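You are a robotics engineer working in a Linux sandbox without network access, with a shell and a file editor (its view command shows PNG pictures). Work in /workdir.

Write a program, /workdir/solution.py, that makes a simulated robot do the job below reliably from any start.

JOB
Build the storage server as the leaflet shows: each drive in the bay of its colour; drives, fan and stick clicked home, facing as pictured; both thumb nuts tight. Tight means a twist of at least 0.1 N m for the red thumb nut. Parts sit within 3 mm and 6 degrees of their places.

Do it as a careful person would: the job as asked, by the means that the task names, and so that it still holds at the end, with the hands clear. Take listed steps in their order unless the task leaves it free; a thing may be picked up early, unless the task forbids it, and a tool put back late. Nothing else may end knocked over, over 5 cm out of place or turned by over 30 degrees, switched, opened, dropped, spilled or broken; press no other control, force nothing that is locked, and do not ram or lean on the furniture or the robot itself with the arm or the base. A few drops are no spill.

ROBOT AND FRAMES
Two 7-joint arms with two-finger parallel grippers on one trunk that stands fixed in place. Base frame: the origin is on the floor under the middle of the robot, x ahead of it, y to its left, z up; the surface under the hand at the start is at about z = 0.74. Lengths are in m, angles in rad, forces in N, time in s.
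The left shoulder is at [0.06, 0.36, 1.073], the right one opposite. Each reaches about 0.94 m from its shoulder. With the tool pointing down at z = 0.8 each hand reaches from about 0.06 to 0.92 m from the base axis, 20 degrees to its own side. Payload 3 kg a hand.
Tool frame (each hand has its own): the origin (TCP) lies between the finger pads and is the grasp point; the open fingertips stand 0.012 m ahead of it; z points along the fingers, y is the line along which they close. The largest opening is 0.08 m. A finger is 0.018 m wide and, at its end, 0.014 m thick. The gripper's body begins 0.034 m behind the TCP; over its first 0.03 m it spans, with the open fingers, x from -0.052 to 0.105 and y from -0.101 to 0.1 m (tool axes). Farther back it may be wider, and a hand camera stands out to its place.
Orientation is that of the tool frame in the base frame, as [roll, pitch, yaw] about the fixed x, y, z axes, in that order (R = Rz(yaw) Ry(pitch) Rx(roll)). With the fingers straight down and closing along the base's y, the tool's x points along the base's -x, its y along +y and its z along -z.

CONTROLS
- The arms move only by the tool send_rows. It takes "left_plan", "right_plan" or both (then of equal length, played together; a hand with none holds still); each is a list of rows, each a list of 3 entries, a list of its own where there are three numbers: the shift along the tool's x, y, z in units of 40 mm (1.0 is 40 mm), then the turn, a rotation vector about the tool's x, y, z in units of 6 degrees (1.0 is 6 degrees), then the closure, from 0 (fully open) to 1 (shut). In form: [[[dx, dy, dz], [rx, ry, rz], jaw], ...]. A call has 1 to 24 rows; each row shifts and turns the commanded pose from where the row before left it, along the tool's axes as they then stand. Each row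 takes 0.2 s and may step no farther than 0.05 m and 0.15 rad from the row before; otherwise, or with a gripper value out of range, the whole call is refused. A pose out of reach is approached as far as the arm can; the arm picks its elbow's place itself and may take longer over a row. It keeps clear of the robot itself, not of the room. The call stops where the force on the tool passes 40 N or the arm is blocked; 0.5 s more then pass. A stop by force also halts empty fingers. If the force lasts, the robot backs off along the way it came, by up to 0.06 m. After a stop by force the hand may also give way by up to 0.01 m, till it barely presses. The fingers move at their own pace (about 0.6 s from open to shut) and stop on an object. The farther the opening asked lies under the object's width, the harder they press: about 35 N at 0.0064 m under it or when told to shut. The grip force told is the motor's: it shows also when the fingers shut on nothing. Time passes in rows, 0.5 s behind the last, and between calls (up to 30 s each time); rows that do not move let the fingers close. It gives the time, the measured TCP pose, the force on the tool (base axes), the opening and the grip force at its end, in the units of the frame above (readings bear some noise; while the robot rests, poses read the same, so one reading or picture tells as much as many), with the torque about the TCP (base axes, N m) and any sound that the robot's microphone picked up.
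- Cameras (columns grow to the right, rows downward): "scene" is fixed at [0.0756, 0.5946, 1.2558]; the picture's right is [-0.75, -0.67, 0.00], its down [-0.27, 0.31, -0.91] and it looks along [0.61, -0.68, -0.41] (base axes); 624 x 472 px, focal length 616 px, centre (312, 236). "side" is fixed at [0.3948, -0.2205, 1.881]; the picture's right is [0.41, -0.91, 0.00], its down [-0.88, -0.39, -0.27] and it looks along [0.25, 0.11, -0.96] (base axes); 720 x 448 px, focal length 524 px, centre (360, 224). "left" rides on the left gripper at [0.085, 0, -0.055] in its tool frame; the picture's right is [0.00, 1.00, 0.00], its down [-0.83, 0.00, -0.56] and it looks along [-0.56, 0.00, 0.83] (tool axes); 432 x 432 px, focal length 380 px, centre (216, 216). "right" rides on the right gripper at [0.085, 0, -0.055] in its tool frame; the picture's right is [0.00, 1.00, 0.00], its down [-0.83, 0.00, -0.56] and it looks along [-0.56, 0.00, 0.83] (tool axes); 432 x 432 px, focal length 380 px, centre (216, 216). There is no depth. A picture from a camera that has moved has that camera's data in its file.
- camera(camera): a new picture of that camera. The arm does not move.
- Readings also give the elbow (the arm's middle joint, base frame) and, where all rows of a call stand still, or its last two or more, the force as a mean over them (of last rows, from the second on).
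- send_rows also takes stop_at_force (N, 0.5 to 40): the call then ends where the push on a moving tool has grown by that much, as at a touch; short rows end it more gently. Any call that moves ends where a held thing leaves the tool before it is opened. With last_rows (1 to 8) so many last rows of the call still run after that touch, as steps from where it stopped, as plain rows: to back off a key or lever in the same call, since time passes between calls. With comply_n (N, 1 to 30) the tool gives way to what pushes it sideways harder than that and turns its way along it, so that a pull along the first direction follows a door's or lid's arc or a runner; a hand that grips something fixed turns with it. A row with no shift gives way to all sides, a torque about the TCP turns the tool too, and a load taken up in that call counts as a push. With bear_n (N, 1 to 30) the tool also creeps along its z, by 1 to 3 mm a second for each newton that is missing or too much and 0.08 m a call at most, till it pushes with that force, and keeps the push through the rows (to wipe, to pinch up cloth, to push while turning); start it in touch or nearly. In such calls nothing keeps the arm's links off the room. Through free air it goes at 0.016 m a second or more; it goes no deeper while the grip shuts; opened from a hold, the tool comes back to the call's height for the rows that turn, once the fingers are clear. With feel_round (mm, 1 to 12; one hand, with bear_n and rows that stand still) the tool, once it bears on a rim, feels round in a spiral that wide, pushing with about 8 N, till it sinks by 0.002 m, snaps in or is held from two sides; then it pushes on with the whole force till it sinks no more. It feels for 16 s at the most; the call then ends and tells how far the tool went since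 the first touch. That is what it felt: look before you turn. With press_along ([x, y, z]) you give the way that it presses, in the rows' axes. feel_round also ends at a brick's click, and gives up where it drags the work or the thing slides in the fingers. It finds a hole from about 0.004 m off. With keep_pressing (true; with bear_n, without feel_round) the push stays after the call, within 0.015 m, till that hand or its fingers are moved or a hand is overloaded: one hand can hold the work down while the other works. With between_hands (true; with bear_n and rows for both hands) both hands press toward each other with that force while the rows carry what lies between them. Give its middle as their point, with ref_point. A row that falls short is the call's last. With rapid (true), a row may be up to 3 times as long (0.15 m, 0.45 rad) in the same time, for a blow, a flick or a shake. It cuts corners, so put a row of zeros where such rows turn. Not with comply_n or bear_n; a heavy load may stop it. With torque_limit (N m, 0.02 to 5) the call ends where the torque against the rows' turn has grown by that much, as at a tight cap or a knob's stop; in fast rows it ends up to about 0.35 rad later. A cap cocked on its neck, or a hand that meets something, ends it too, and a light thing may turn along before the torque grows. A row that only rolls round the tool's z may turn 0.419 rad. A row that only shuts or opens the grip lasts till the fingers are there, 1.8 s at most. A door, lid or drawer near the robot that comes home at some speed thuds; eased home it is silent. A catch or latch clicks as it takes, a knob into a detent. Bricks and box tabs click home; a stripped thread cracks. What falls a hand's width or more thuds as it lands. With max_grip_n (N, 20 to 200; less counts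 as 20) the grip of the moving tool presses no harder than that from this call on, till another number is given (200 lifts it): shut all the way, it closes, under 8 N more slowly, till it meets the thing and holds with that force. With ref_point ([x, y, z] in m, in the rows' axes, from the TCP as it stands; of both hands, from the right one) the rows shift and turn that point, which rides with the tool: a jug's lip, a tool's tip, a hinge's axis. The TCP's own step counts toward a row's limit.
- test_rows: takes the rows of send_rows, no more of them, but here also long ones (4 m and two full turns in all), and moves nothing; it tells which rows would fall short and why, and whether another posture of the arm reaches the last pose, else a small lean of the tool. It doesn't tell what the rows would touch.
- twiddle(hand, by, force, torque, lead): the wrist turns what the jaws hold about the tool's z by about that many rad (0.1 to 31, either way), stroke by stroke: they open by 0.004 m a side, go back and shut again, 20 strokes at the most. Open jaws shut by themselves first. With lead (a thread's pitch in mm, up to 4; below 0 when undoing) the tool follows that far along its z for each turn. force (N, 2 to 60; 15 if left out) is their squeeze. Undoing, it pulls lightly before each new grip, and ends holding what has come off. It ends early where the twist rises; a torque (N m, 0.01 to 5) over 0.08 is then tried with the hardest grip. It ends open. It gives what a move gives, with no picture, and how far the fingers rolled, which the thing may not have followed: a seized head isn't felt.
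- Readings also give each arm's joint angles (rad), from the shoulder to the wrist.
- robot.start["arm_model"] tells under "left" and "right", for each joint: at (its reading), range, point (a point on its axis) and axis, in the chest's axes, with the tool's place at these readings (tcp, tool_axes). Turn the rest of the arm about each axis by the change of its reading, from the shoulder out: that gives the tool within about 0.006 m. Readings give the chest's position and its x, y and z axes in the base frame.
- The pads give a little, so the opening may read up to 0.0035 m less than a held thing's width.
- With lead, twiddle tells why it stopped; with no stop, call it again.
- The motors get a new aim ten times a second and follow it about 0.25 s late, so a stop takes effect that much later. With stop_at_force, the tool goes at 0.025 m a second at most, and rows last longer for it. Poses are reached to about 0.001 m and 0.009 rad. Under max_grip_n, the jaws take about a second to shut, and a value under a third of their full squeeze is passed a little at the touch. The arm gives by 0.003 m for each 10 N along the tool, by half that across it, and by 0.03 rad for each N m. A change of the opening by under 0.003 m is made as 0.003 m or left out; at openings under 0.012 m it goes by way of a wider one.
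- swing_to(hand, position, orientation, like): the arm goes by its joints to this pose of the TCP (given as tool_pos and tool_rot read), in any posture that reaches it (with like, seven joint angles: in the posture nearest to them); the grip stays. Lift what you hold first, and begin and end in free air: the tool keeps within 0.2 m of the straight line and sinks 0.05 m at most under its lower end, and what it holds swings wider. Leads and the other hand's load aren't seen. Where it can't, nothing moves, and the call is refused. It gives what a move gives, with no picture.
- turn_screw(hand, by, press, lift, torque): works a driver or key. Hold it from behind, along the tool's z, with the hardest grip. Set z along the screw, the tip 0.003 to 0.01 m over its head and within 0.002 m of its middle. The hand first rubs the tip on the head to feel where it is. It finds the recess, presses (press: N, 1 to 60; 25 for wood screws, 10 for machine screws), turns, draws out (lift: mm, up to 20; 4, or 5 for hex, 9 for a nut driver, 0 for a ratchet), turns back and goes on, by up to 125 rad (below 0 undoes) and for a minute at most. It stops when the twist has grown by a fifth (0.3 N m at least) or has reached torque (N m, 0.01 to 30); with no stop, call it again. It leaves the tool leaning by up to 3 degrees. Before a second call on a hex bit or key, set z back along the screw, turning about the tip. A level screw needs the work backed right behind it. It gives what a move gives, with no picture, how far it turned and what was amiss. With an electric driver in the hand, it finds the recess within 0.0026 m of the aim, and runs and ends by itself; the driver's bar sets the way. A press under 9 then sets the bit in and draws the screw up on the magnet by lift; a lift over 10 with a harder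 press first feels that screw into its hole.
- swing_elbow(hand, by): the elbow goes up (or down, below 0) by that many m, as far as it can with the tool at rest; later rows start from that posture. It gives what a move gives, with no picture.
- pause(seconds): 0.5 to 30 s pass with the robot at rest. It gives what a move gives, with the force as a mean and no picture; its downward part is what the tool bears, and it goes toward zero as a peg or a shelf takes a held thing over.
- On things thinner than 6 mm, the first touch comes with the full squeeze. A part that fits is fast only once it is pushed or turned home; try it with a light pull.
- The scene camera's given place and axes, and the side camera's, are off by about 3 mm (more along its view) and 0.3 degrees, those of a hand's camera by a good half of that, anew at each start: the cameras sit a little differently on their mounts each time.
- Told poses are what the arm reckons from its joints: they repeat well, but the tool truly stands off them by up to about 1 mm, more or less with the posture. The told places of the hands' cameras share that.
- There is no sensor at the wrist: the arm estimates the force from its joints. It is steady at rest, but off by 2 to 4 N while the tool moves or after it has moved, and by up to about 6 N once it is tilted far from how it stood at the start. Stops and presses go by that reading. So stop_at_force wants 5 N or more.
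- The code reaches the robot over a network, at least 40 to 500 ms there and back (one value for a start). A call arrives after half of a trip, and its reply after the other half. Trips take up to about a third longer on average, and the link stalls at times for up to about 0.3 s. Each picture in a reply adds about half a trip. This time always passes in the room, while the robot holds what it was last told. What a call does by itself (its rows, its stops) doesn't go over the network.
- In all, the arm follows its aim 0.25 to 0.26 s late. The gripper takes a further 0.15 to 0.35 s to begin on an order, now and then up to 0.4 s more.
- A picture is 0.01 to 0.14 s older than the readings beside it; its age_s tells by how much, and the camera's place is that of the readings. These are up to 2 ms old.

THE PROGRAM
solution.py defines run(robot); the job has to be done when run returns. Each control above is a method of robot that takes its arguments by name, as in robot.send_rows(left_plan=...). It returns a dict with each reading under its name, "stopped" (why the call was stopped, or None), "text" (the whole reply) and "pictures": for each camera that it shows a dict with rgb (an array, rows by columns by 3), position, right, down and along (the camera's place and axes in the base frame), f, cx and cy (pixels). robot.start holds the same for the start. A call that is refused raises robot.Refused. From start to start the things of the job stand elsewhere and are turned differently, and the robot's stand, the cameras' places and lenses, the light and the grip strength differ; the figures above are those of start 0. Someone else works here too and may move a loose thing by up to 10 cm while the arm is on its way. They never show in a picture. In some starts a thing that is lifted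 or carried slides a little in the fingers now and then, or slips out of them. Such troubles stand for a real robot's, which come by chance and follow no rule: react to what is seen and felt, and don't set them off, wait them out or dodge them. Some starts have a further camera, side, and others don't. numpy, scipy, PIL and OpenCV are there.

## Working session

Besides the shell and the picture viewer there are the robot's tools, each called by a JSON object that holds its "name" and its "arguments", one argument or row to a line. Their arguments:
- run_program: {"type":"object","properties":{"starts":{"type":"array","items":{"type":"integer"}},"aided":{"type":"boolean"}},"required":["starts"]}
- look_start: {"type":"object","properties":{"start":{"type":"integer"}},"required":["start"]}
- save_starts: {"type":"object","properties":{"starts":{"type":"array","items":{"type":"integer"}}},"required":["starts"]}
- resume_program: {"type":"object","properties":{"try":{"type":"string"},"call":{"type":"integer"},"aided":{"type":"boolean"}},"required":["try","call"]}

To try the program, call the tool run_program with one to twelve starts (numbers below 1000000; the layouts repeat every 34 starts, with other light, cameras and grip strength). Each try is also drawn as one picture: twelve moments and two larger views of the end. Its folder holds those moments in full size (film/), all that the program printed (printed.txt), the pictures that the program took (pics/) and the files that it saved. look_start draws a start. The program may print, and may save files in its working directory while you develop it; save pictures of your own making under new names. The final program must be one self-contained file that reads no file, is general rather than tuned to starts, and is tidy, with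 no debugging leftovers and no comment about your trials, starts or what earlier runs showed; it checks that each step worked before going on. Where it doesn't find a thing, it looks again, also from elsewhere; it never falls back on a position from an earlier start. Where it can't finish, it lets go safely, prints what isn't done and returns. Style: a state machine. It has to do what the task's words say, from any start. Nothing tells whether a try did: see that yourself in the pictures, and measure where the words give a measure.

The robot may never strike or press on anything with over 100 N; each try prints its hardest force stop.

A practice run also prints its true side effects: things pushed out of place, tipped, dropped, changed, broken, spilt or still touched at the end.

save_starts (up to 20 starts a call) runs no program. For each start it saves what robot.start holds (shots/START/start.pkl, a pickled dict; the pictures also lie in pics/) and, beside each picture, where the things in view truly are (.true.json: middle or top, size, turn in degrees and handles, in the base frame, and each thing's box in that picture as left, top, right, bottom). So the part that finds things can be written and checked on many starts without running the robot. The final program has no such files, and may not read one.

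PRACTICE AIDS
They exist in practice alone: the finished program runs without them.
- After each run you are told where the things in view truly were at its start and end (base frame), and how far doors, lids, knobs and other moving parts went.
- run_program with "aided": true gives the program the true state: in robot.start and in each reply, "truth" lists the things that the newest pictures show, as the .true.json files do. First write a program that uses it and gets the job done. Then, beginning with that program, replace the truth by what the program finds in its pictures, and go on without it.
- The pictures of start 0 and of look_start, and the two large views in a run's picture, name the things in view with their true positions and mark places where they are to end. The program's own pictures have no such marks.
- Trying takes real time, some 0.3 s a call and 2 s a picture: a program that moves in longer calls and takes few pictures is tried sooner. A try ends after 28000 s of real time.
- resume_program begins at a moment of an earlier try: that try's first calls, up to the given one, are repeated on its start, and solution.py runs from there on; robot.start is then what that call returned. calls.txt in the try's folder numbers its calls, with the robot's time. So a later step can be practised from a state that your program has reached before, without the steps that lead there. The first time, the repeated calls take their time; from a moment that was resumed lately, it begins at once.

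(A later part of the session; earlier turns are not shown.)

View /workdir/tmp/a.png

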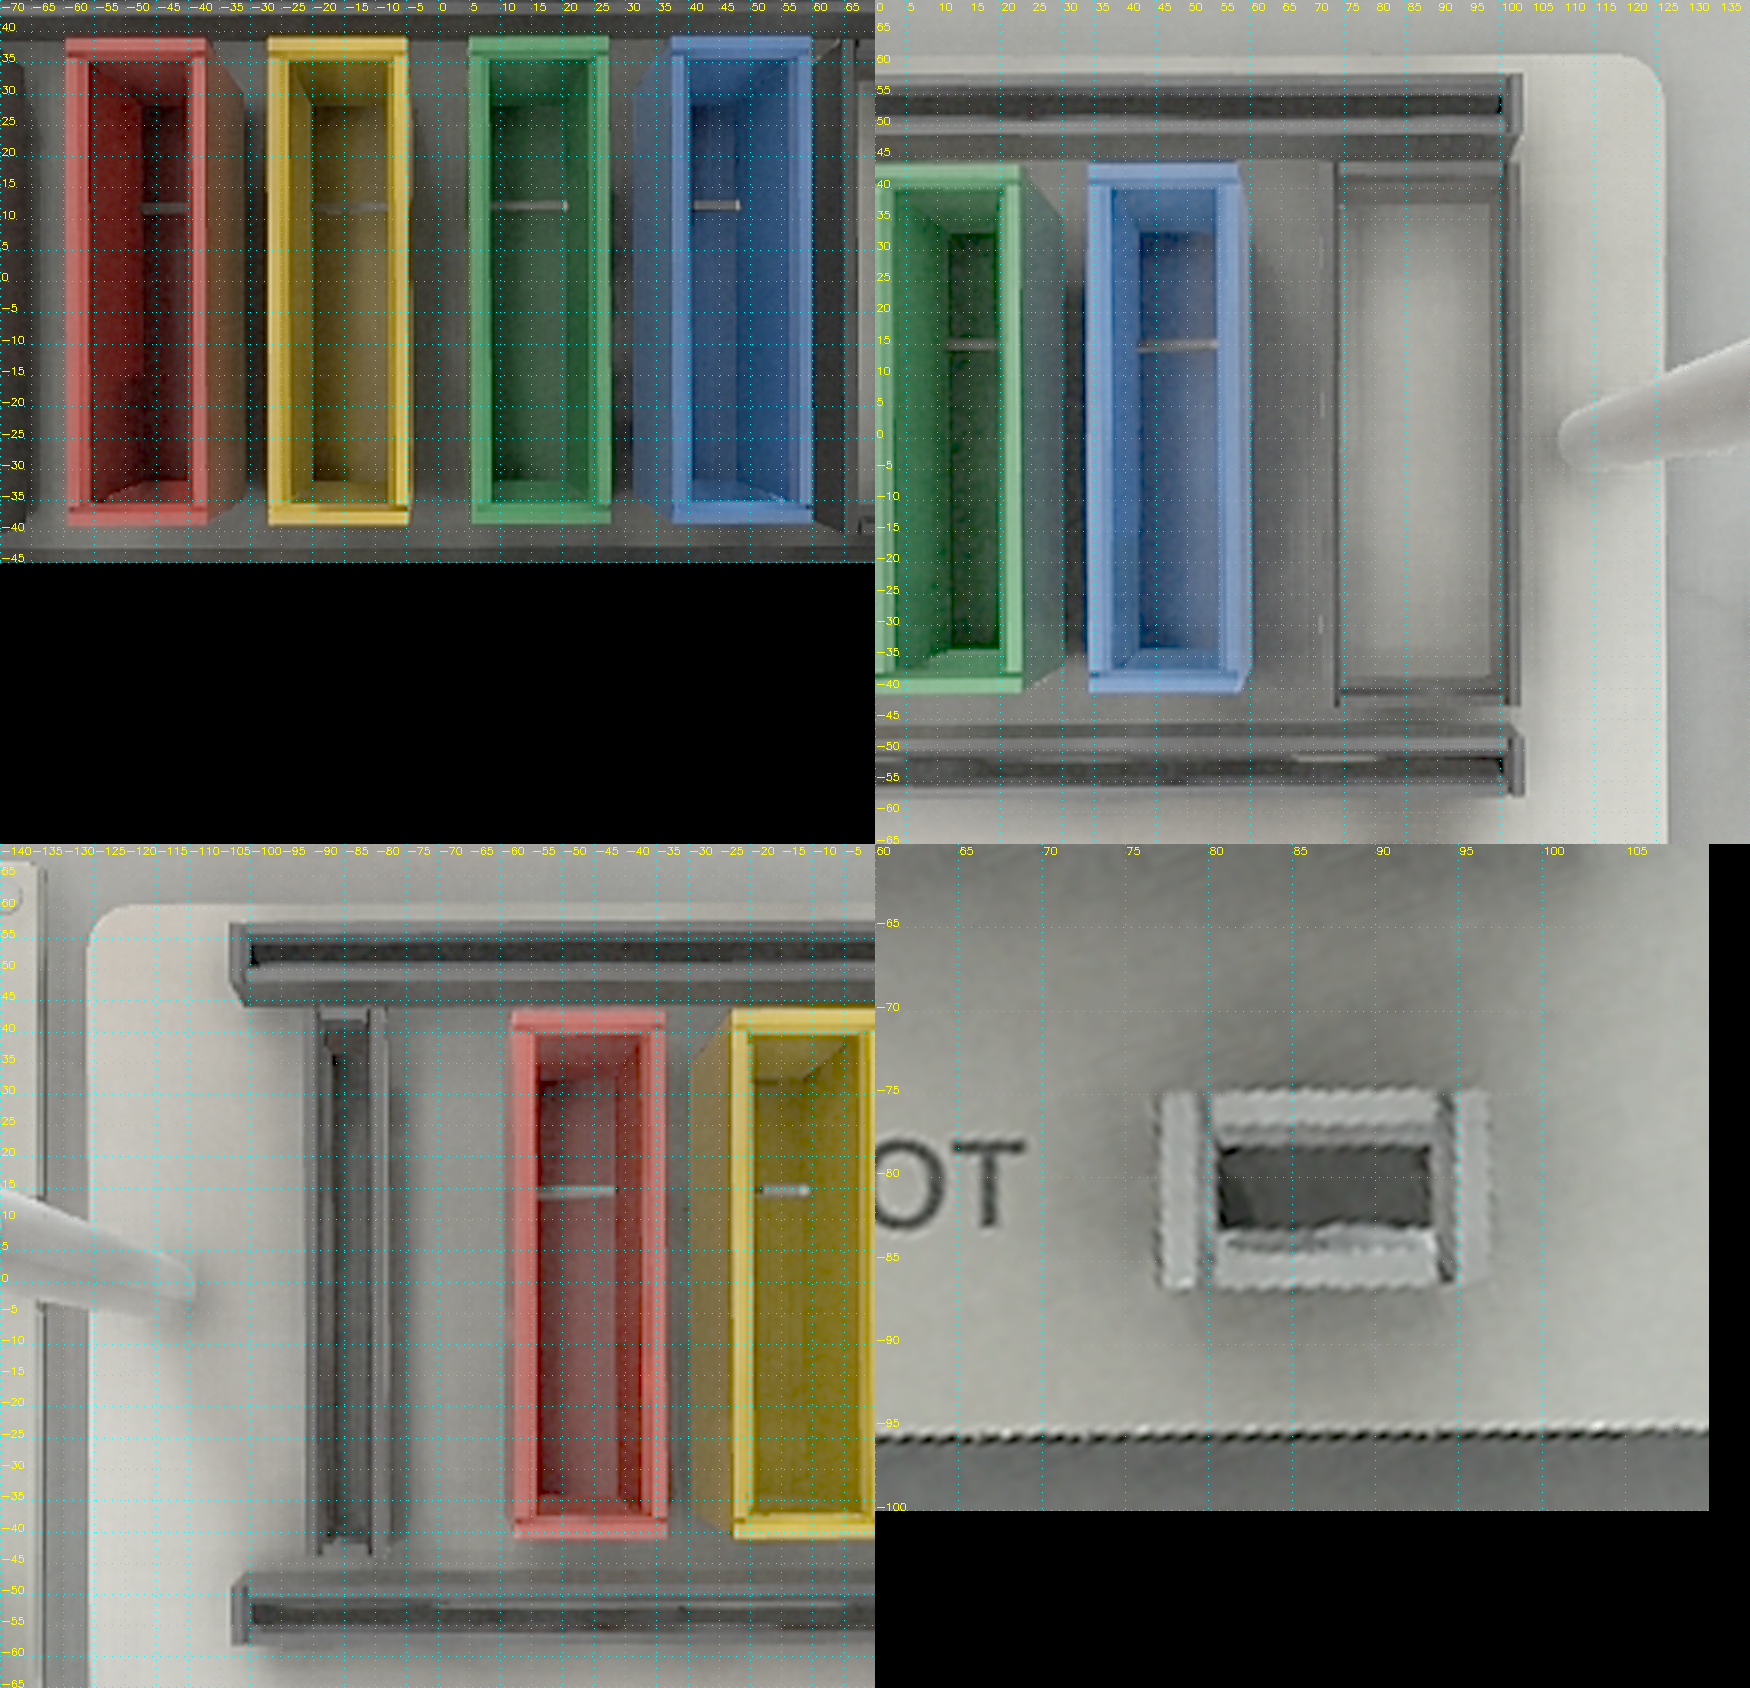

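```bash
cd /workdir; ls; cat src/a_geom.py; cat base.py; cat meas.py; cat lay.py
```

```text
base.py
dev_shape.py
ex1.py
ex2.py
ex3.py
ex4.py
ex5.py
lay.py
meas.py
mont.py
pics
pk.py
runs
shots
solution.py
src
start0
t1.py
t2.py
t3.py
t4.py
tmp
import itertools

import cv2
import numpy as np
from scipy.spatial.transform import Rotation

MM = 0.001
DEG = np.pi / 180
UP = np.array([0.0, 0.0, 1.0])
BENCH_Z = 0.74
SIDES = ("left", "right")


# ---------------------------------------------------------------- geometry

def frame(position=(0, 0, 0), rotation=None):
    pose = np.eye(4)
    pose[:3, 3] = position
    if rotation is not None:
        pose[:3, :3] = rotation
    return pose


def shift(x=0.0, y=0.0, z=0.0):
    return frame((x, y, z))


def turn(x=0.0, y=0.0, z=0.0):
    """The pose turned by this rotation vector."""
    return frame(rotation=cv2.Rodrigues(np.array([x, y, z], float))[0])


def inverse(pose):
    return frame(-pose[:3, :3].T @ pose[:3, 3], pose[:3, :3].T)


def place(pose, points):
    return np.asarray(points) @ pose[:3, :3].T + pose[:3, 3]


def unit(vectors):
    return vectors / (np.linalg.norm(vectors, axis=-1, keepdims=True) + 1e-12)


def rotation_vector(pose):
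    return Rotation.from_matrix(pose[:3, :3]).as_rotvec()


def twist(step):
    return shift(*step[:3]) @ turn(*step[3:])


def untwist(pose):
    return np.r_[pose[:3, 3], rotation_vector(pose)]


def apart(a, b):
    """Distance and angle between two poses."""
    step = untwist(inverse(a) @ b)
    return np.linalg.norm(step[:3]), np.linalg.norm(step[3:])


def heading(pose):
    return np.arctan2(pose[1, 0], pose[0, 0])


def wrapped(angle):
    return (angle + np.pi) % (2 * np.pi) - np.pi


class Boxes:
    """Oriented boxes: centres, axes (as columns) and half sizes."""

    def __init__(self, centre=(), axes=(), half=()):
        self.centre = np.reshape(centre, (-1, 3))
        self.axes = np.reshape(axes, (-1, 3, 3))
        self.half = np.reshape(half, (-1, 3))

    @classmethod
    def spanning(cls, spans):
        """Boxes from their x, y and z spans in mm."""
        spans = np.reshape(spans, (-1, 3, 2)) * MM
        return cls(spans.mean(2), [np.eye(3)] * len(spans), np.ptp(spans, axis=2) / 2)

    @classmethod
    def joined(cls, groups):
        groups = [cls(), *groups]
        return cls(*(np.concatenate([getattr(g, key) for g in groups]) for key in ("centre", "axes", "half")))

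    def at(self, pose):
        return Boxes(place(pose, self.centre), pose[:3, :3] @ self.axes, self.half)

    def grown(self, by):
        return Boxes(self.centre, self.axes, np.maximum(self.half + by, 0.1 * MM))

    def corners(self):
        signs = np.array(list(itertools.product((-1, 1), repeat=3)))
        return self.centre[:, None] + np.einsum("bij,bkj->bki", self.axes, signs * self.half[:, None])

    def distance(self, points):
        """Distance from each point to the nearest box."""
        local = np.einsum("bji,pbj->pbi", self.axes, np.asarray(points)[:, None] - self.centre)
        return np.linalg.norm(np.maximum(np.abs(local) - self.half, 0), axis=2).min(1, initial=1.0)

    def hide(self, points, eye):
        """Which points have a box between them and the eye."""
        start = np.einsum("bji,bj->bi", self.axes, eye - self.centre)
        ray = np.einsum("bji,pj->pbi", self.axes, points - eye) + 1e-12
        near, far = (-self.half - start) / ray, (self.half - start) / ray
        enter, leave = np.minimum(near, far).max(2), np.maximum(near, far).min(2)
        return ((enter < leave) & (enter < 1) & (leave > 0)).any(1)

    def gap(self, other):
        """A lower bound of the distance to other boxes, by separating axes; below 0 they overlap."""
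        offset = other.centre[None] - self.centre[:, None]
        radii = np.linalg.norm(self.half, axis=1)[:, None] + np.linalg.norm(other.half, axis=1)
        i, j = np.nonzero(np.linalg.norm(offset, axis=2) - radii < 0.05)
        if not len(i):
            return 0.05
        a, b = self.axes[i].transpose(0, 2, 1), other.axes[j].transpose(0, 2, 1)
        crossed = np.cross(a[:, :, None], b[:, None]).reshape(-1, 9, 3)
        ways = unit(np.concatenate([a, b, crossed, offset[i, j, None]], axis=1))
        reach = (np.abs(ways @ self.axes[i]) @ self.half[i, :, None]
                 + np.abs(ways @ other.axes[j]) @ other.half[j, :, None])
        gaps = (np.abs(ways @ offset[i, j, :, None]) - reach)[..., 0]
        gaps[np.linalg.norm(ways, axis=2) < 0.5] = -1
        return min(0.05, gaps.max(1).min())
import numpy as np, cv2, pickle
from scipy.spatial.transform import Rotation as Rot
def Rrpy(r): return Rot.from_euler('xyz',r).as_matrix()
def Rz(a): return Rot.from_euler('z',a).as_matrix()
def Ry(a): return Rot.from_euler('y',a).as_matrix()
def Rx(a): return Rot.from_euler('x',a).as_matrix()
DOWN=np.diag([-1.,1,-1])
CAMP=np.array([0.085,0,-0.055])
CAMR=np.array([[0,1,0],[-0.8267,0,-0.5627],[-0.5627,0,0.8267]]).T
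class H:
    def __init__(s,robot):
        s.r=robot; s.last=robot.start; s.jaw={'left':0.,'right':0.}; s.cmd={h:s.pose(h) for h in s.jaw}
    def pose(s,h): return np.array(s.last[h+'_tool_pos']),Rrpy(s.last[h+'_tool_rot'])
    def rows(s,p0,R0,p1,R1,jaw,step=0.04,turn=0.13):
        rv=Rot.from_matrix(R0.T@R1).as_rotvec()
        n=int(max(1,np.ceil(np.linalg.norm(p1-p0)/step),np.ceil(np.linalg.norm(rv)/turn)))
        out=[];R=R0
        for i in range(n):
            out.append([(R.T@(p1-p0)/n/0.04).tolist(),(rv/n/np.radians(6)).tolist(),jaw])
            R=R@Rot.from_rotvec(rv/n).as_matrix()
        return out
    def go(s,h,p,R=None,jaw=None,step=0.04,**kw):
        p0,R0=s.cmd[h]
        if R is None: R=R0
        if jaw is not None: s.jaw[h]=jaw
        rows=s.rows(p0,R0,np.array(p,float),R,s.jaw[h],step)
        for i in range(0,len(rows),24):
            s.last=s.r.send_rows(**{h+'_plan':rows[i:i+24]},**kw)
            if s.last['stopped']: print('stopped',s.last['stopped']); break
        p1,R1=s.pose(h)
        s.cmd[h]=(p1,R1) if s.last['stopped'] or np.linalg.norm(p1-p)>0.006 else (np.array(p,float),R)
        print(h,'go',np.round(p,4),'err',((p1-p)*1000).round(1),np.degrees(Rot.from_matrix(R1@R.T).as_rotvec()).round(2),'F',s.last[h+'_force'],'t',s.last['t'])
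        return s.last
    def cam(s,h,c,name=None):
        r=s.r.camera(camera=c); 
        p=r['pictures'][c]
        if name: pickle.dump(p,open(name+'.pkl','wb'))
        return p
    def look(s,h,target,along,dist,roll=0):
        along=np.array(along,float); along/=np.linalg.norm(along)
        right=np.cross([0,0,1.],along) if abs(along[2])<0.999 else np.array([0,1.,0])
        right/=np.linalg.norm(right)
        down=np.cross(along,right)
        C=np.array([right,down,along]).T@Rz(roll)
        R=C@CAMR.T
        p=np.array(target)-along*dist-R@CAMP
        return p,R
def swing(h,arm,p,R,like=None):
    kw={'like':like} if like is not None else {}
    try:
        h.last=h.r.swing_to(hand=arm,position=np.array(p).tolist(),orientation=Rot.from_matrix(R).as_euler('xyz').tolist(),**kw)
        h.cmd[arm]=(np.array(p,float),R)
        print(arm,'swing',h.last['stopped'],h.last[arm+'_joint angles'])
    except h.r.Refused as e: print('refused',e)
def viewpose(target,az,el,dist):
    a=np.radians(az); e=np.radians(el)
    along=np.array([np.cos(a)*np.cos(e),np.sin(a)*np.cos(e),-np.sin(e)])
    right=np.array([np.sin(a),-np.cos(a),0]); down=np.cross(along,right)
    R=np.array([right,down,along]).T@CAMR.T
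    return np.array(target)-along*dist-R@CAMP,R
def view(h,arm,name,target,az,el,dist):
    p,R=viewpose(target,az,el,dist)
    h.go(arm,p,R); h.cam(arm,arm,name)
def grip(h,arm,jaw,n=4,**kw):
    h.jaw[arm]=jaw
    h.last=h.r.send_rows(**{arm+'_plan':[[[0,0,0],[0,0,0],jaw]]*n},**kw)
    print('grip',jaw,h.last[arm+'_finger_gap'],h.last[arm+'_finger_force'],h.last[arm+'_force'],h.last['stopped'],h.last['t'])
def truth(h,name,cam='scene'):
    r=h.r.camera(camera=cam)
    T=[t for t in r['truth'] if name in t['name']]
    for t in T: print('TRUTH',t['name'],t['centre'],t['yaw'],t['tilt'])
    return T

def extra(h):
    print('   |',[l for l in h.last['text'].split('\n') if not l.startswith(('left','right','chest','t:'))])
import pickle,cv2,numpy as np
from base import *
def load(f): return pickle.load(open(f,'rb'))
def proj(p,X):
    d=np.asarray(X)-p['position']; z=d@p['along']
    return np.stack([p['cx']+p['f']*(d@p['right'])/z,p['cy']+p['f']*(d@p['down'])/z],-1)
def rect(p,O,U,V,ur,vr,res=0.00025,gamma=0.6,grid=0.01):
    u=np.arange(ur[0],ur[1],res); v=np.arange(vr[1],vr[0],-res)
    X=np.asarray(O)+u[None,:,None]*np.asarray(U,float)+v[:,None,None]*np.asarray(V,float)
    px=(proj(p,X)-0.5).astype(np.float32)
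    im=cv2.remap(np.ascontiguousarray(p['rgb'][:,:,::-1]),px[...,0],px[...,1],cv2.INTER_CUBIC)
    im=(255*(im/255.)**gamma).astype(np.uint8)
    if grid:
        for g in np.arange(np.ceil(ur[0]/grid),ur[1]/grid):
            x=int(round((g*grid-ur[0])/res))
            for y in range(0,im.shape[0],8): im[y:y+1,min(x,im.shape[1]-1)]=(255,255,0)
            cv2.putText(im,f'{g*grid*1000:.0f}',(x+1,10),0,0.35,(0,255,255),1)
        for g in np.arange(np.ceil(vr[0]/grid),vr[1]/grid):
            y=int(round((vr[1]-g*grid)/res))
            im[min(y,im.shape[0]-1),::8]=(255,255,0)
            cv2.putText(im,f'{g*grid*1000:.0f}',(1,y-1),0,0.35,(0,255,255),1)
    return im
def ray(p,uv):
    d=p['along']+p['right']*(uv[0]-p['cx'])/p['f']+p['down']*(uv[1]-p['cy'])/p['f']
    return d/np.linalg.norm(d)
def tri(obs):
    A=np.zeros((3,3));b=np.zeros(3)
    for p,uv in obs:
        d=ray(p,uv); M=np.eye(3)-np.outer(d,d); A+=M;b+=M@p['position']
    X=np.linalg.solve(A,b)
    return X,[round(float(np.linalg.norm(proj(p,X)-uv)),1) for p,uv in obs]
import json,glob,pickle,os
import numpy as np
def things(s):
    T={}
    for f in sorted(glob.glob(f'shots/{s}/pics/*.true.json')):
        for t in json.load(open(f))['things']:
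            T[(t['name'],tuple(t['centre']))]=t
    return list(T.values())
if __name__=='__main__':
  for s in range(34):
    T=things(s)
    g=lambda n:[t for t in T if t['name']==n]
    o=np.array(g('blue taped drive')[0]['centre'])[:2]-[0.61,0.208]
    f=lambda n:' '.join(f"({t['centre'][0]:.3f},{t['centre'][1]:.3f},{t['yaw']:.0f}"+(f",t{t['tilt']}" if n=='server fan' else '')+")" for t in g(n))
    print(s,o.round(3),'ch',f('server chassis'),'fan',f('server fan'),'lid',f('server lid'),'nut',f('red thumb nut'),'leaf',f('leaflet'), [ (t['name'][0]+str(int(t['yaw']))) for t in sorted([t for t in T if 'drive' in t['name']],key=lambda t:t['centre'][1])])
```

```bash
cd /workdir; ls runs; ls shots/0 shots/0/pics; cat shots/0/pics/*scene.true.json | head -120; cat mont.py pk.py
```

```text
003_start11
004_start11
005_start11
006_start6
007_start13
008_start7
009_start11
010_start11
shots/0:
pics
start.pkl

shots/0/pics:
000_left.json
000_left.png
000_left.true.json
000_right.json
000_right.png
000_right.true.json
000_scene.json
000_scene.png
000_scene.true.json
000_side.json
000_side.png
000_side.true.json
{"time_s": 0.0, "things": [{"name": "server chassis", "centre": [0.834, -0.164, 0.812], "size": [0.258, 0.158, 0.144], "yaw": 95.0, "tilt": 0, "foot_top_z": [0.74, 0.884], "box": [199, 167, 347, 283]}, {"name": "dust filter", "centre": [0.775, 0.145, 0.792], "size": [0.006, 0.08, 0.096], "yaw": -90.0, "tilt": 0, "foot_top_z": [0.744, 0.84], "box": [139, 262, 178, 311]}, {"name": "clear side panel", "centre": [0.636, -0.42, 0.795], "size": [0.2, 0.003, 0.102], "yaw": -90.0, "tilt": 1, "foot_top_z": [0.744, 0.846], "box": [408, 177, 465, 245]}, {"name": "clear side panel", "centre": [0.684, -0.42, 0.795], "size": [0.2, 0.003, 0.102], "yaw": -90.0, "tilt": 1, "foot_top_z":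 [0.744, 0.846], "box": [387, 172, 446, 238]}, {"name": "server lid", "centre": [0.815, -0.464, 0.754], "size": [0.258, 0.116, 0.028], "yaw": 74.0, "tilt": 0, "foot_top_z": [0.74, 0.768], "box": [315, 192, 437, 232]}, {"name": "red taped drive", "centre": [0.66, 0.111, 0.794], "size": [0.015, 0.07, 0.1], "yaw": -90.0, "tilt": 0, "foot_top_z": [0.744, 0.844], "box": [206, 275, 250, 346]}, {"name": "yellow taped drive", "centre": [0.66, 0.205, 0.794], "size": [0.015, 0.07, 0.1], "yaw": -90.0, "tilt": 0, "foot_top_z": [0.744, 0.844], "box": [150, 300, 197, 377]}, {"name": "green taped drive", "centre": [0.66, 0.064, 0.794], "size": [0.015, 0.07, 0.1], "yaw": -90.0, "tilt": 0, "foot_top_z": [0.744, 0.844], "box": [231, 264, 273, 332]}, {"name": "blue taped drive", "centre": [0.66, 0.158, 0.794], "size": [0.015, 0.07, 0.1], "yaw": -90.0, "tilt": 0, "foot_top_z": [0.744, 0.844], "box": [179, 287, 225, 361]}, {"name": "server fan", "centre": [0.704, 0.298, 0.752], "size": [0.025, 0.08, 0.08], "yaw": -61.0, "tilt": 90, "foot_top_z": [0.74, 0.765], "box": [50, 358, 142, 421]}, {"name": "red thumb nut", "centre": [0.596, 0.226, 0.747], "size": [0.018, 0.018, 0.015], "yaw": -63.0, "tilt": 0, "foot_top_z": [0.74, 0.755], "box": [188, 392, 203, 410]}, {"name": "red thumb nut", "centre": [0.576, -0.333, 0.747], "size": [0.018, 0.018, 0.015], "yaw": 96.0, "tilt": 0, "foot_top_z": [0.74, 0.755], "box": [434, 254, 445, 265]}, {"name": "purple boot stick", "centre": [0.76, 0.205, 0.765], "size": [0.018, 0.009, 0.042], "yaw": -90.0, "tilt": 0, "foot_top_z": [0.744, 0.786], "box": [125, 319, 140, 344]}]}import sys,cv2,numpy as np
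def mont(ims,cols,out,scale=1):
    ims=[cv2.imread(i) if isinstance(i,str) else i for i in ims]
    ims=[cv2.resize(i,None,fx=scale,fy=scale,interpolation=cv2.INTER_CUBIC if scale>1 else cv2.INTER_AREA) for i in ims]
    h=max(i.shape[0] for i in ims); w=max(i.shape[1] for i in ims)
    rows=(len(ims)+cols-1)//cols
    M=np.zeros((rows*h,cols*w,3),np.uint8)
    for k,i in enumerate(ims):
        M[k//cols*h:k//cols*h+i.shape[0],k%cols*w:k%cols*w+i.shape[1]]=i
    cv2.imwrite(out,M)
if __name__=='__main__':
    mont(sys.argv[4:],int(sys.argv[2]),sys.argv[1],float(sys.argv[3]))
import sys,pickle,cv2
from mont import mont
ims=[]
for f in sys.argv[4:]:
    rot=f.endswith('!')
    im=pickle.load(open(f.rstrip('!'),'rb'))['rgb'][:,:,::-1]
    ims.append(im[::-1,::-1] if rot else im)
mont(ims,int(sys.argv[2]),sys.argv[1],float(sys.argv[3]))
```

View /workdir/start0/pics/000_side.png

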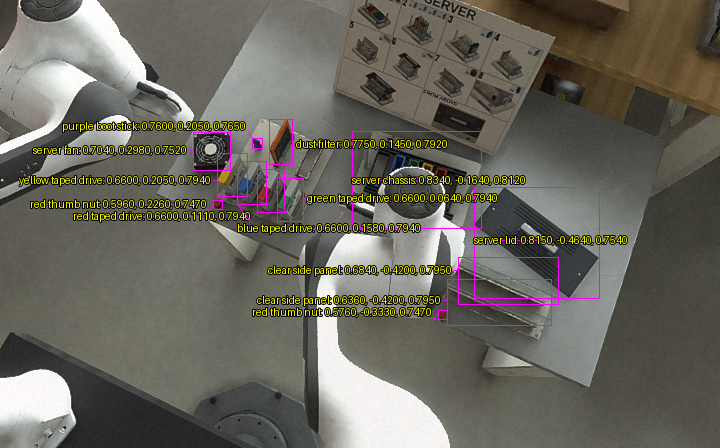

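```bash
cd /workdir; R=runs/006_start6; python3 pk.py tmp/a.png 3 1.3 $R/c_top.pkl $R/c_top1.pkl $R/c_ob.pkl $R/c_ob2.pkl $R/c_back.pkl $R/usb.pkl; python3 pk.py tmp/b.png 3 1.3 $R/r_top.pkl $R/r_ob.pkl $R/r_ob2.pkl $R/fan.pkl $R/p_ob.pkl $R/l_ob.pkl; python3 lay.py | cut -c1-190
```

```text
0 [ 0.05 -0.05] ch (0.834,-0.164,95) fan (0.704,0.298,-61,t90) lid (0.815,-0.464,74) nut (0.596,0.226,-63) (0.576,-0.333,96) leaf  ['g-90', 'r-90', 'b-90', 'y-90']
1 [ 0.05 -0.05] ch (0.779,-0.148,77) fan (0.870,0.235,20,t87) lid (0.828,-0.446,-83) nut (0.642,-0.254,55) (0.578,0.175,-21) leaf  ['g-90', 'r-90', 'b-90', 'y-90']
2 [0.   0.05] ch (0.726,-0.040,-89) fan (0.580,-0.110,-117,t90) lid (0.794,-0.335,-105) nut (0.608,0.088,121) (0.848,-0.085,101) leaf  ['g-90', 'r-90', 'b-90', 'y-90']
3 [0. 0.] ch (0.683,-0.069,-92) fan (0.843,0.198,-90,t90) lid (0.786,-0.403,-108) nut (0.836,-0.014,153) (0.548,0.043,9) leaf  ['g-90', 'r-90', 'b-90', 'y-90']
4 [ 0.  -0.1] ch (0.719,-0.184,101) fan (0.840,0.027,35,t90) lid (0.756,-0.487,83) nut (0.563,-0.103,97) (0.557,-0.208,96) leaf  ['g-90', 'r-90', 'b-90', 'y-90']
5 [ 0.05 -0.05] ch (0.754,-0.110,-90) fan (0.860,0.242,27,t92) lid (0.914,-0.437,178) nut (0.620,-0.025,-156) (0.897,-0.120,-46) leaf  ['g-90', 'r-90', 'b-90', 'y-90']
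6 [0.  0.1] ch (0.684,0.045,-90) fan (0.788,0.384,37,t95) lid (0.805,-0.320,-25) nut (0.668,-0.121,130) (0.828,0.136,-39) leaf  ['g-90', 'r-90', 'b-90', 'y-90']
7 [0. 0.] ch (0.729,-0.085,110) fan (0.841,0.346,177,t90) lid (0.825,-0.466,-27) nut (0.556,0.047,-138) (0.582,-0.015,72) leaf  ['g-90', 'r-90', 'b-90', 'y-90']
8 [0.  0.1] ch (0.714,0.038,-90) fan (0.871,0.115,146,t90) lid (0.799,-0.352,105) nut (0.595,-0.010,-95) (0.590,-0.114,-36) leaf  ['g-90', 'r-90', 'b-90', 'y-90']
9 [0.05 0.  ] ch (0.723,-0.067,-85) fan (0.844,0.324,48,t87) lid (0.837,-0.424,-101) nut (0.593,0.005,-170) (0.573,-0.397,11) leaf  ['g-90', 'r-90', 'b-90', 'y-90']
10 [0.   0.05] ch (0.750,-0.020,-86) fan (0.886,0.351,80,t90) lid (0.777,-0.313,-87) nut (0.530,0.214,121) (0.623,-0.029,-173) leaf  ['g-90', 'r-90', 'b-90', 'y-90']
11 [0.   0.05] ch (0.733,-0.015,-90) fan (0.803,0.354,42,t87) lid (0.842,-0.426,-179) nut (0.575,0.111,55) (0.569,-0.114,-176) leaf (0.959,0.020,-91) ['g-90', 'r-90', 'b-90', 'y-90']
12 [0.   0.05] ch (0.717,-0.003,20) fan (0.581,0.381,90,t92) lid (0.758,-0.386,86) nut (0.545,-0.264,103) (0.846,0.209,89) leaf  ['g-90', 'r-90', 'b-90', 'y-90']
13 [0. 0.] ch (0.759,-0.088,-100) fan (0.634,0.341,143,t90) lid (0.871,-0.400,0) nut (0.827,0.100,107) (0.581,-0.138,-171) leaf  ['g-90', 'r-90', 'b-90', 'y-90']
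14 [0.   0.05] ch (0.728,-0.041,-85) fan (0.827,0.153,-10,t90) lid (0.789,-0.357,74) nut (0.565,-0.147,-124) (0.530,-0.316,80) leaf  ['g-90', 'r-90', 'b-90', 'y-90']
15 [ 0.   -0.05] ch (0.737,-0.162,-174) fan (0.577,-0.016,173,t90) lid (0.790,-0.422,-103) nut (0.683,-0.008,12) (0.670,-0.370,-161) leaf  ['g-90', 'r-90', 'b-90', 'y-90']
16 [0.05 0.  ] ch (0.790,-0.085,59) fan (0.775,0.130,-90,t0) lid (0.796,-0.449,84) nut (0.877,0.122,161) (0.598,-0.416,121) leaf  ['g-90', 'r-90', 'b-90', 'y-90']
17 [ 0.05 -0.1 ] ch (0.753,-0.174,171) fan (0.668,0.239,90,t88) lid (0.823,-0.546,99) nut (0.882,-0.329,-138) (0.578,-0.145,46) leaf  ['g-90', 'r-90', 'b-90', 'y-90']
18 [ 0.05 -0.05] ch (0.798,-0.131,-81) fan (0.622,-0.126,-50,t90) lid (0.900,-0.481,142) nut (0.619,-0.004,-24) (0.641,-0.053,25) leaf  ['g-90', 'r-90', 'b-90', 'y-90']
19 [0. 0.] ch (0.734,-0.096,-103) fan (0.807,0.223,0,t87) lid (0.774,-0.392,96) nut (0.598,-0.184,-20) (0.548,-0.203,-115) leaf  ['g-90', 'r-90', 'b-90', 'y-90']
20 [ 0.   -0.05] ch (0.670,-0.123,-103) fan (0.610,0.263,90,t90) lid (0.906,-0.515,18) nut (0.796,0.129,99) (0.534,-0.252,-178) leaf  ['g-90', 'r-90', 'b-90', 'y-90']
21 [0.05 0.  ] ch (0.755,-0.063,-100) fan (0.888,0.224,-128,t90) lid (0.822,-0.377,-85) nut (0.604,-0.067,53) (0.892,-0.118,-8) leaf  ['g-90', 'r-90', 'b-90', 'y-90']
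22 [0.05 0.  ] ch (0.768,-0.080,-90) fan (0.626,0.038,77,t90) lid (0.821,-0.437,-71) nut (0.895,-0.216,-131) (0.625,-0.150,166) leaf  ['g-90', 'r-90', 'b-90', 'y-90']
23 [ 0.05 -0.05] ch (0.805,-0.115,-78) fan (0.623,0.271,91,t93) lid (0.927,-0.489,39) nut (0.618,-0.014,-152) (0.656,-0.229,2) leaf  ['g-90', 'r-90', 'b-90', 'y-90']
24 [0.   0.05] ch (0.725,-0.037,-97) fan (0.800,0.288,0,t93) lid (0.867,-0.388,-17) nut (0.822,0.149,25) (0.546,-0.408,57) leaf (0.974,-0.036,-95) ['g-90', 'r-90', 'b-90', 'y-90']
25 [0.05 0.  ] ch (0.827,-0.084,-85) fan (0.648,-0.060,-135,t90) lid (0.861,-0.382,-98) nut (0.655,0.023,-16) (0.647,-0.200,-100) leaf  ['g-90', 'r-90', 'b-90', 'y-90']
26 [0.   0.05] ch (0.702,-0.036,-93) fan (0.686,0.384,90,t91) lid (0.800,-0.345,87) nut (0.853,0.108,-140) (0.843,0.065,117) leaf (1.005,-0.067,-87) ['g-90', 'r-90', 'b-90', 'y-90']
27 [0. 0.] ch (0.718,-0.080,-90) fan (0.565,0.014,-130,t90) lid (0.764,-0.413,-87) nut (0.573,-0.138,-111) (0.840,-0.137,97) leaf (0.990,-0.169,-84) ['g-90', 'r-90', 'b-90', 'y-90']
28 [0.  0.1] ch (0.629,0.017,89) fan (0.812,0.078,-91,t90) lid (0.826,-0.362,-50) nut (0.541,0.178,136) (0.785,-0.033,-99) leaf  ['g-90', 'r-90', 'b-90', 'y-90']
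29 [0. 0.] ch (0.694,-0.037,-21) fan (0.829,0.142,0,t88) lid (0.865,-0.447,-12) nut (0.562,-0.209,121) (0.525,-0.287,-178) leaf  ['g-90', 'r-90', 'b-90', 'y-90']
30 [ 0.05 -0.05] ch (0.817,-0.143,-94) fan (0.573,0.248,-180,t85) lid (0.876,-0.498,64) nut (0.663,-0.137,78) (0.609,-0.182,57) leaf  ['g-90', 'r-90', 'b-90', 'y-90']
31 [ 0.05 -0.05] ch (0.732,-0.128,-83) fan (0.657,0.262,90,t93) lid (0.940,-0.491,-4) nut (0.597,-0.215,59) (0.875,-0.182,-102) leaf  ['g-90', 'r-90', 'b-90', 'y-90']
32 [ 0.05 -0.05] ch (0.751,-0.122,-98) fan (0.641,0.308,173,t90) lid (0.847,-0.482,-90) nut (0.781,-0.300,63) (0.603,-0.224,149) leaf  ['g-90', 'r-90', 'b-90', 'y-90']
33 [ 0.   -0.05] ch (0.760,-0.137,-76) fan (0.810,0.246,5,t93) lid (0.767,-0.461,-85) nut (0.588,-0.232,-69) (0.577,-0.116,57) leaf (0.989,-0.208,-89) ['g-90', 'r-90', 'b-90', 'y-90']
```

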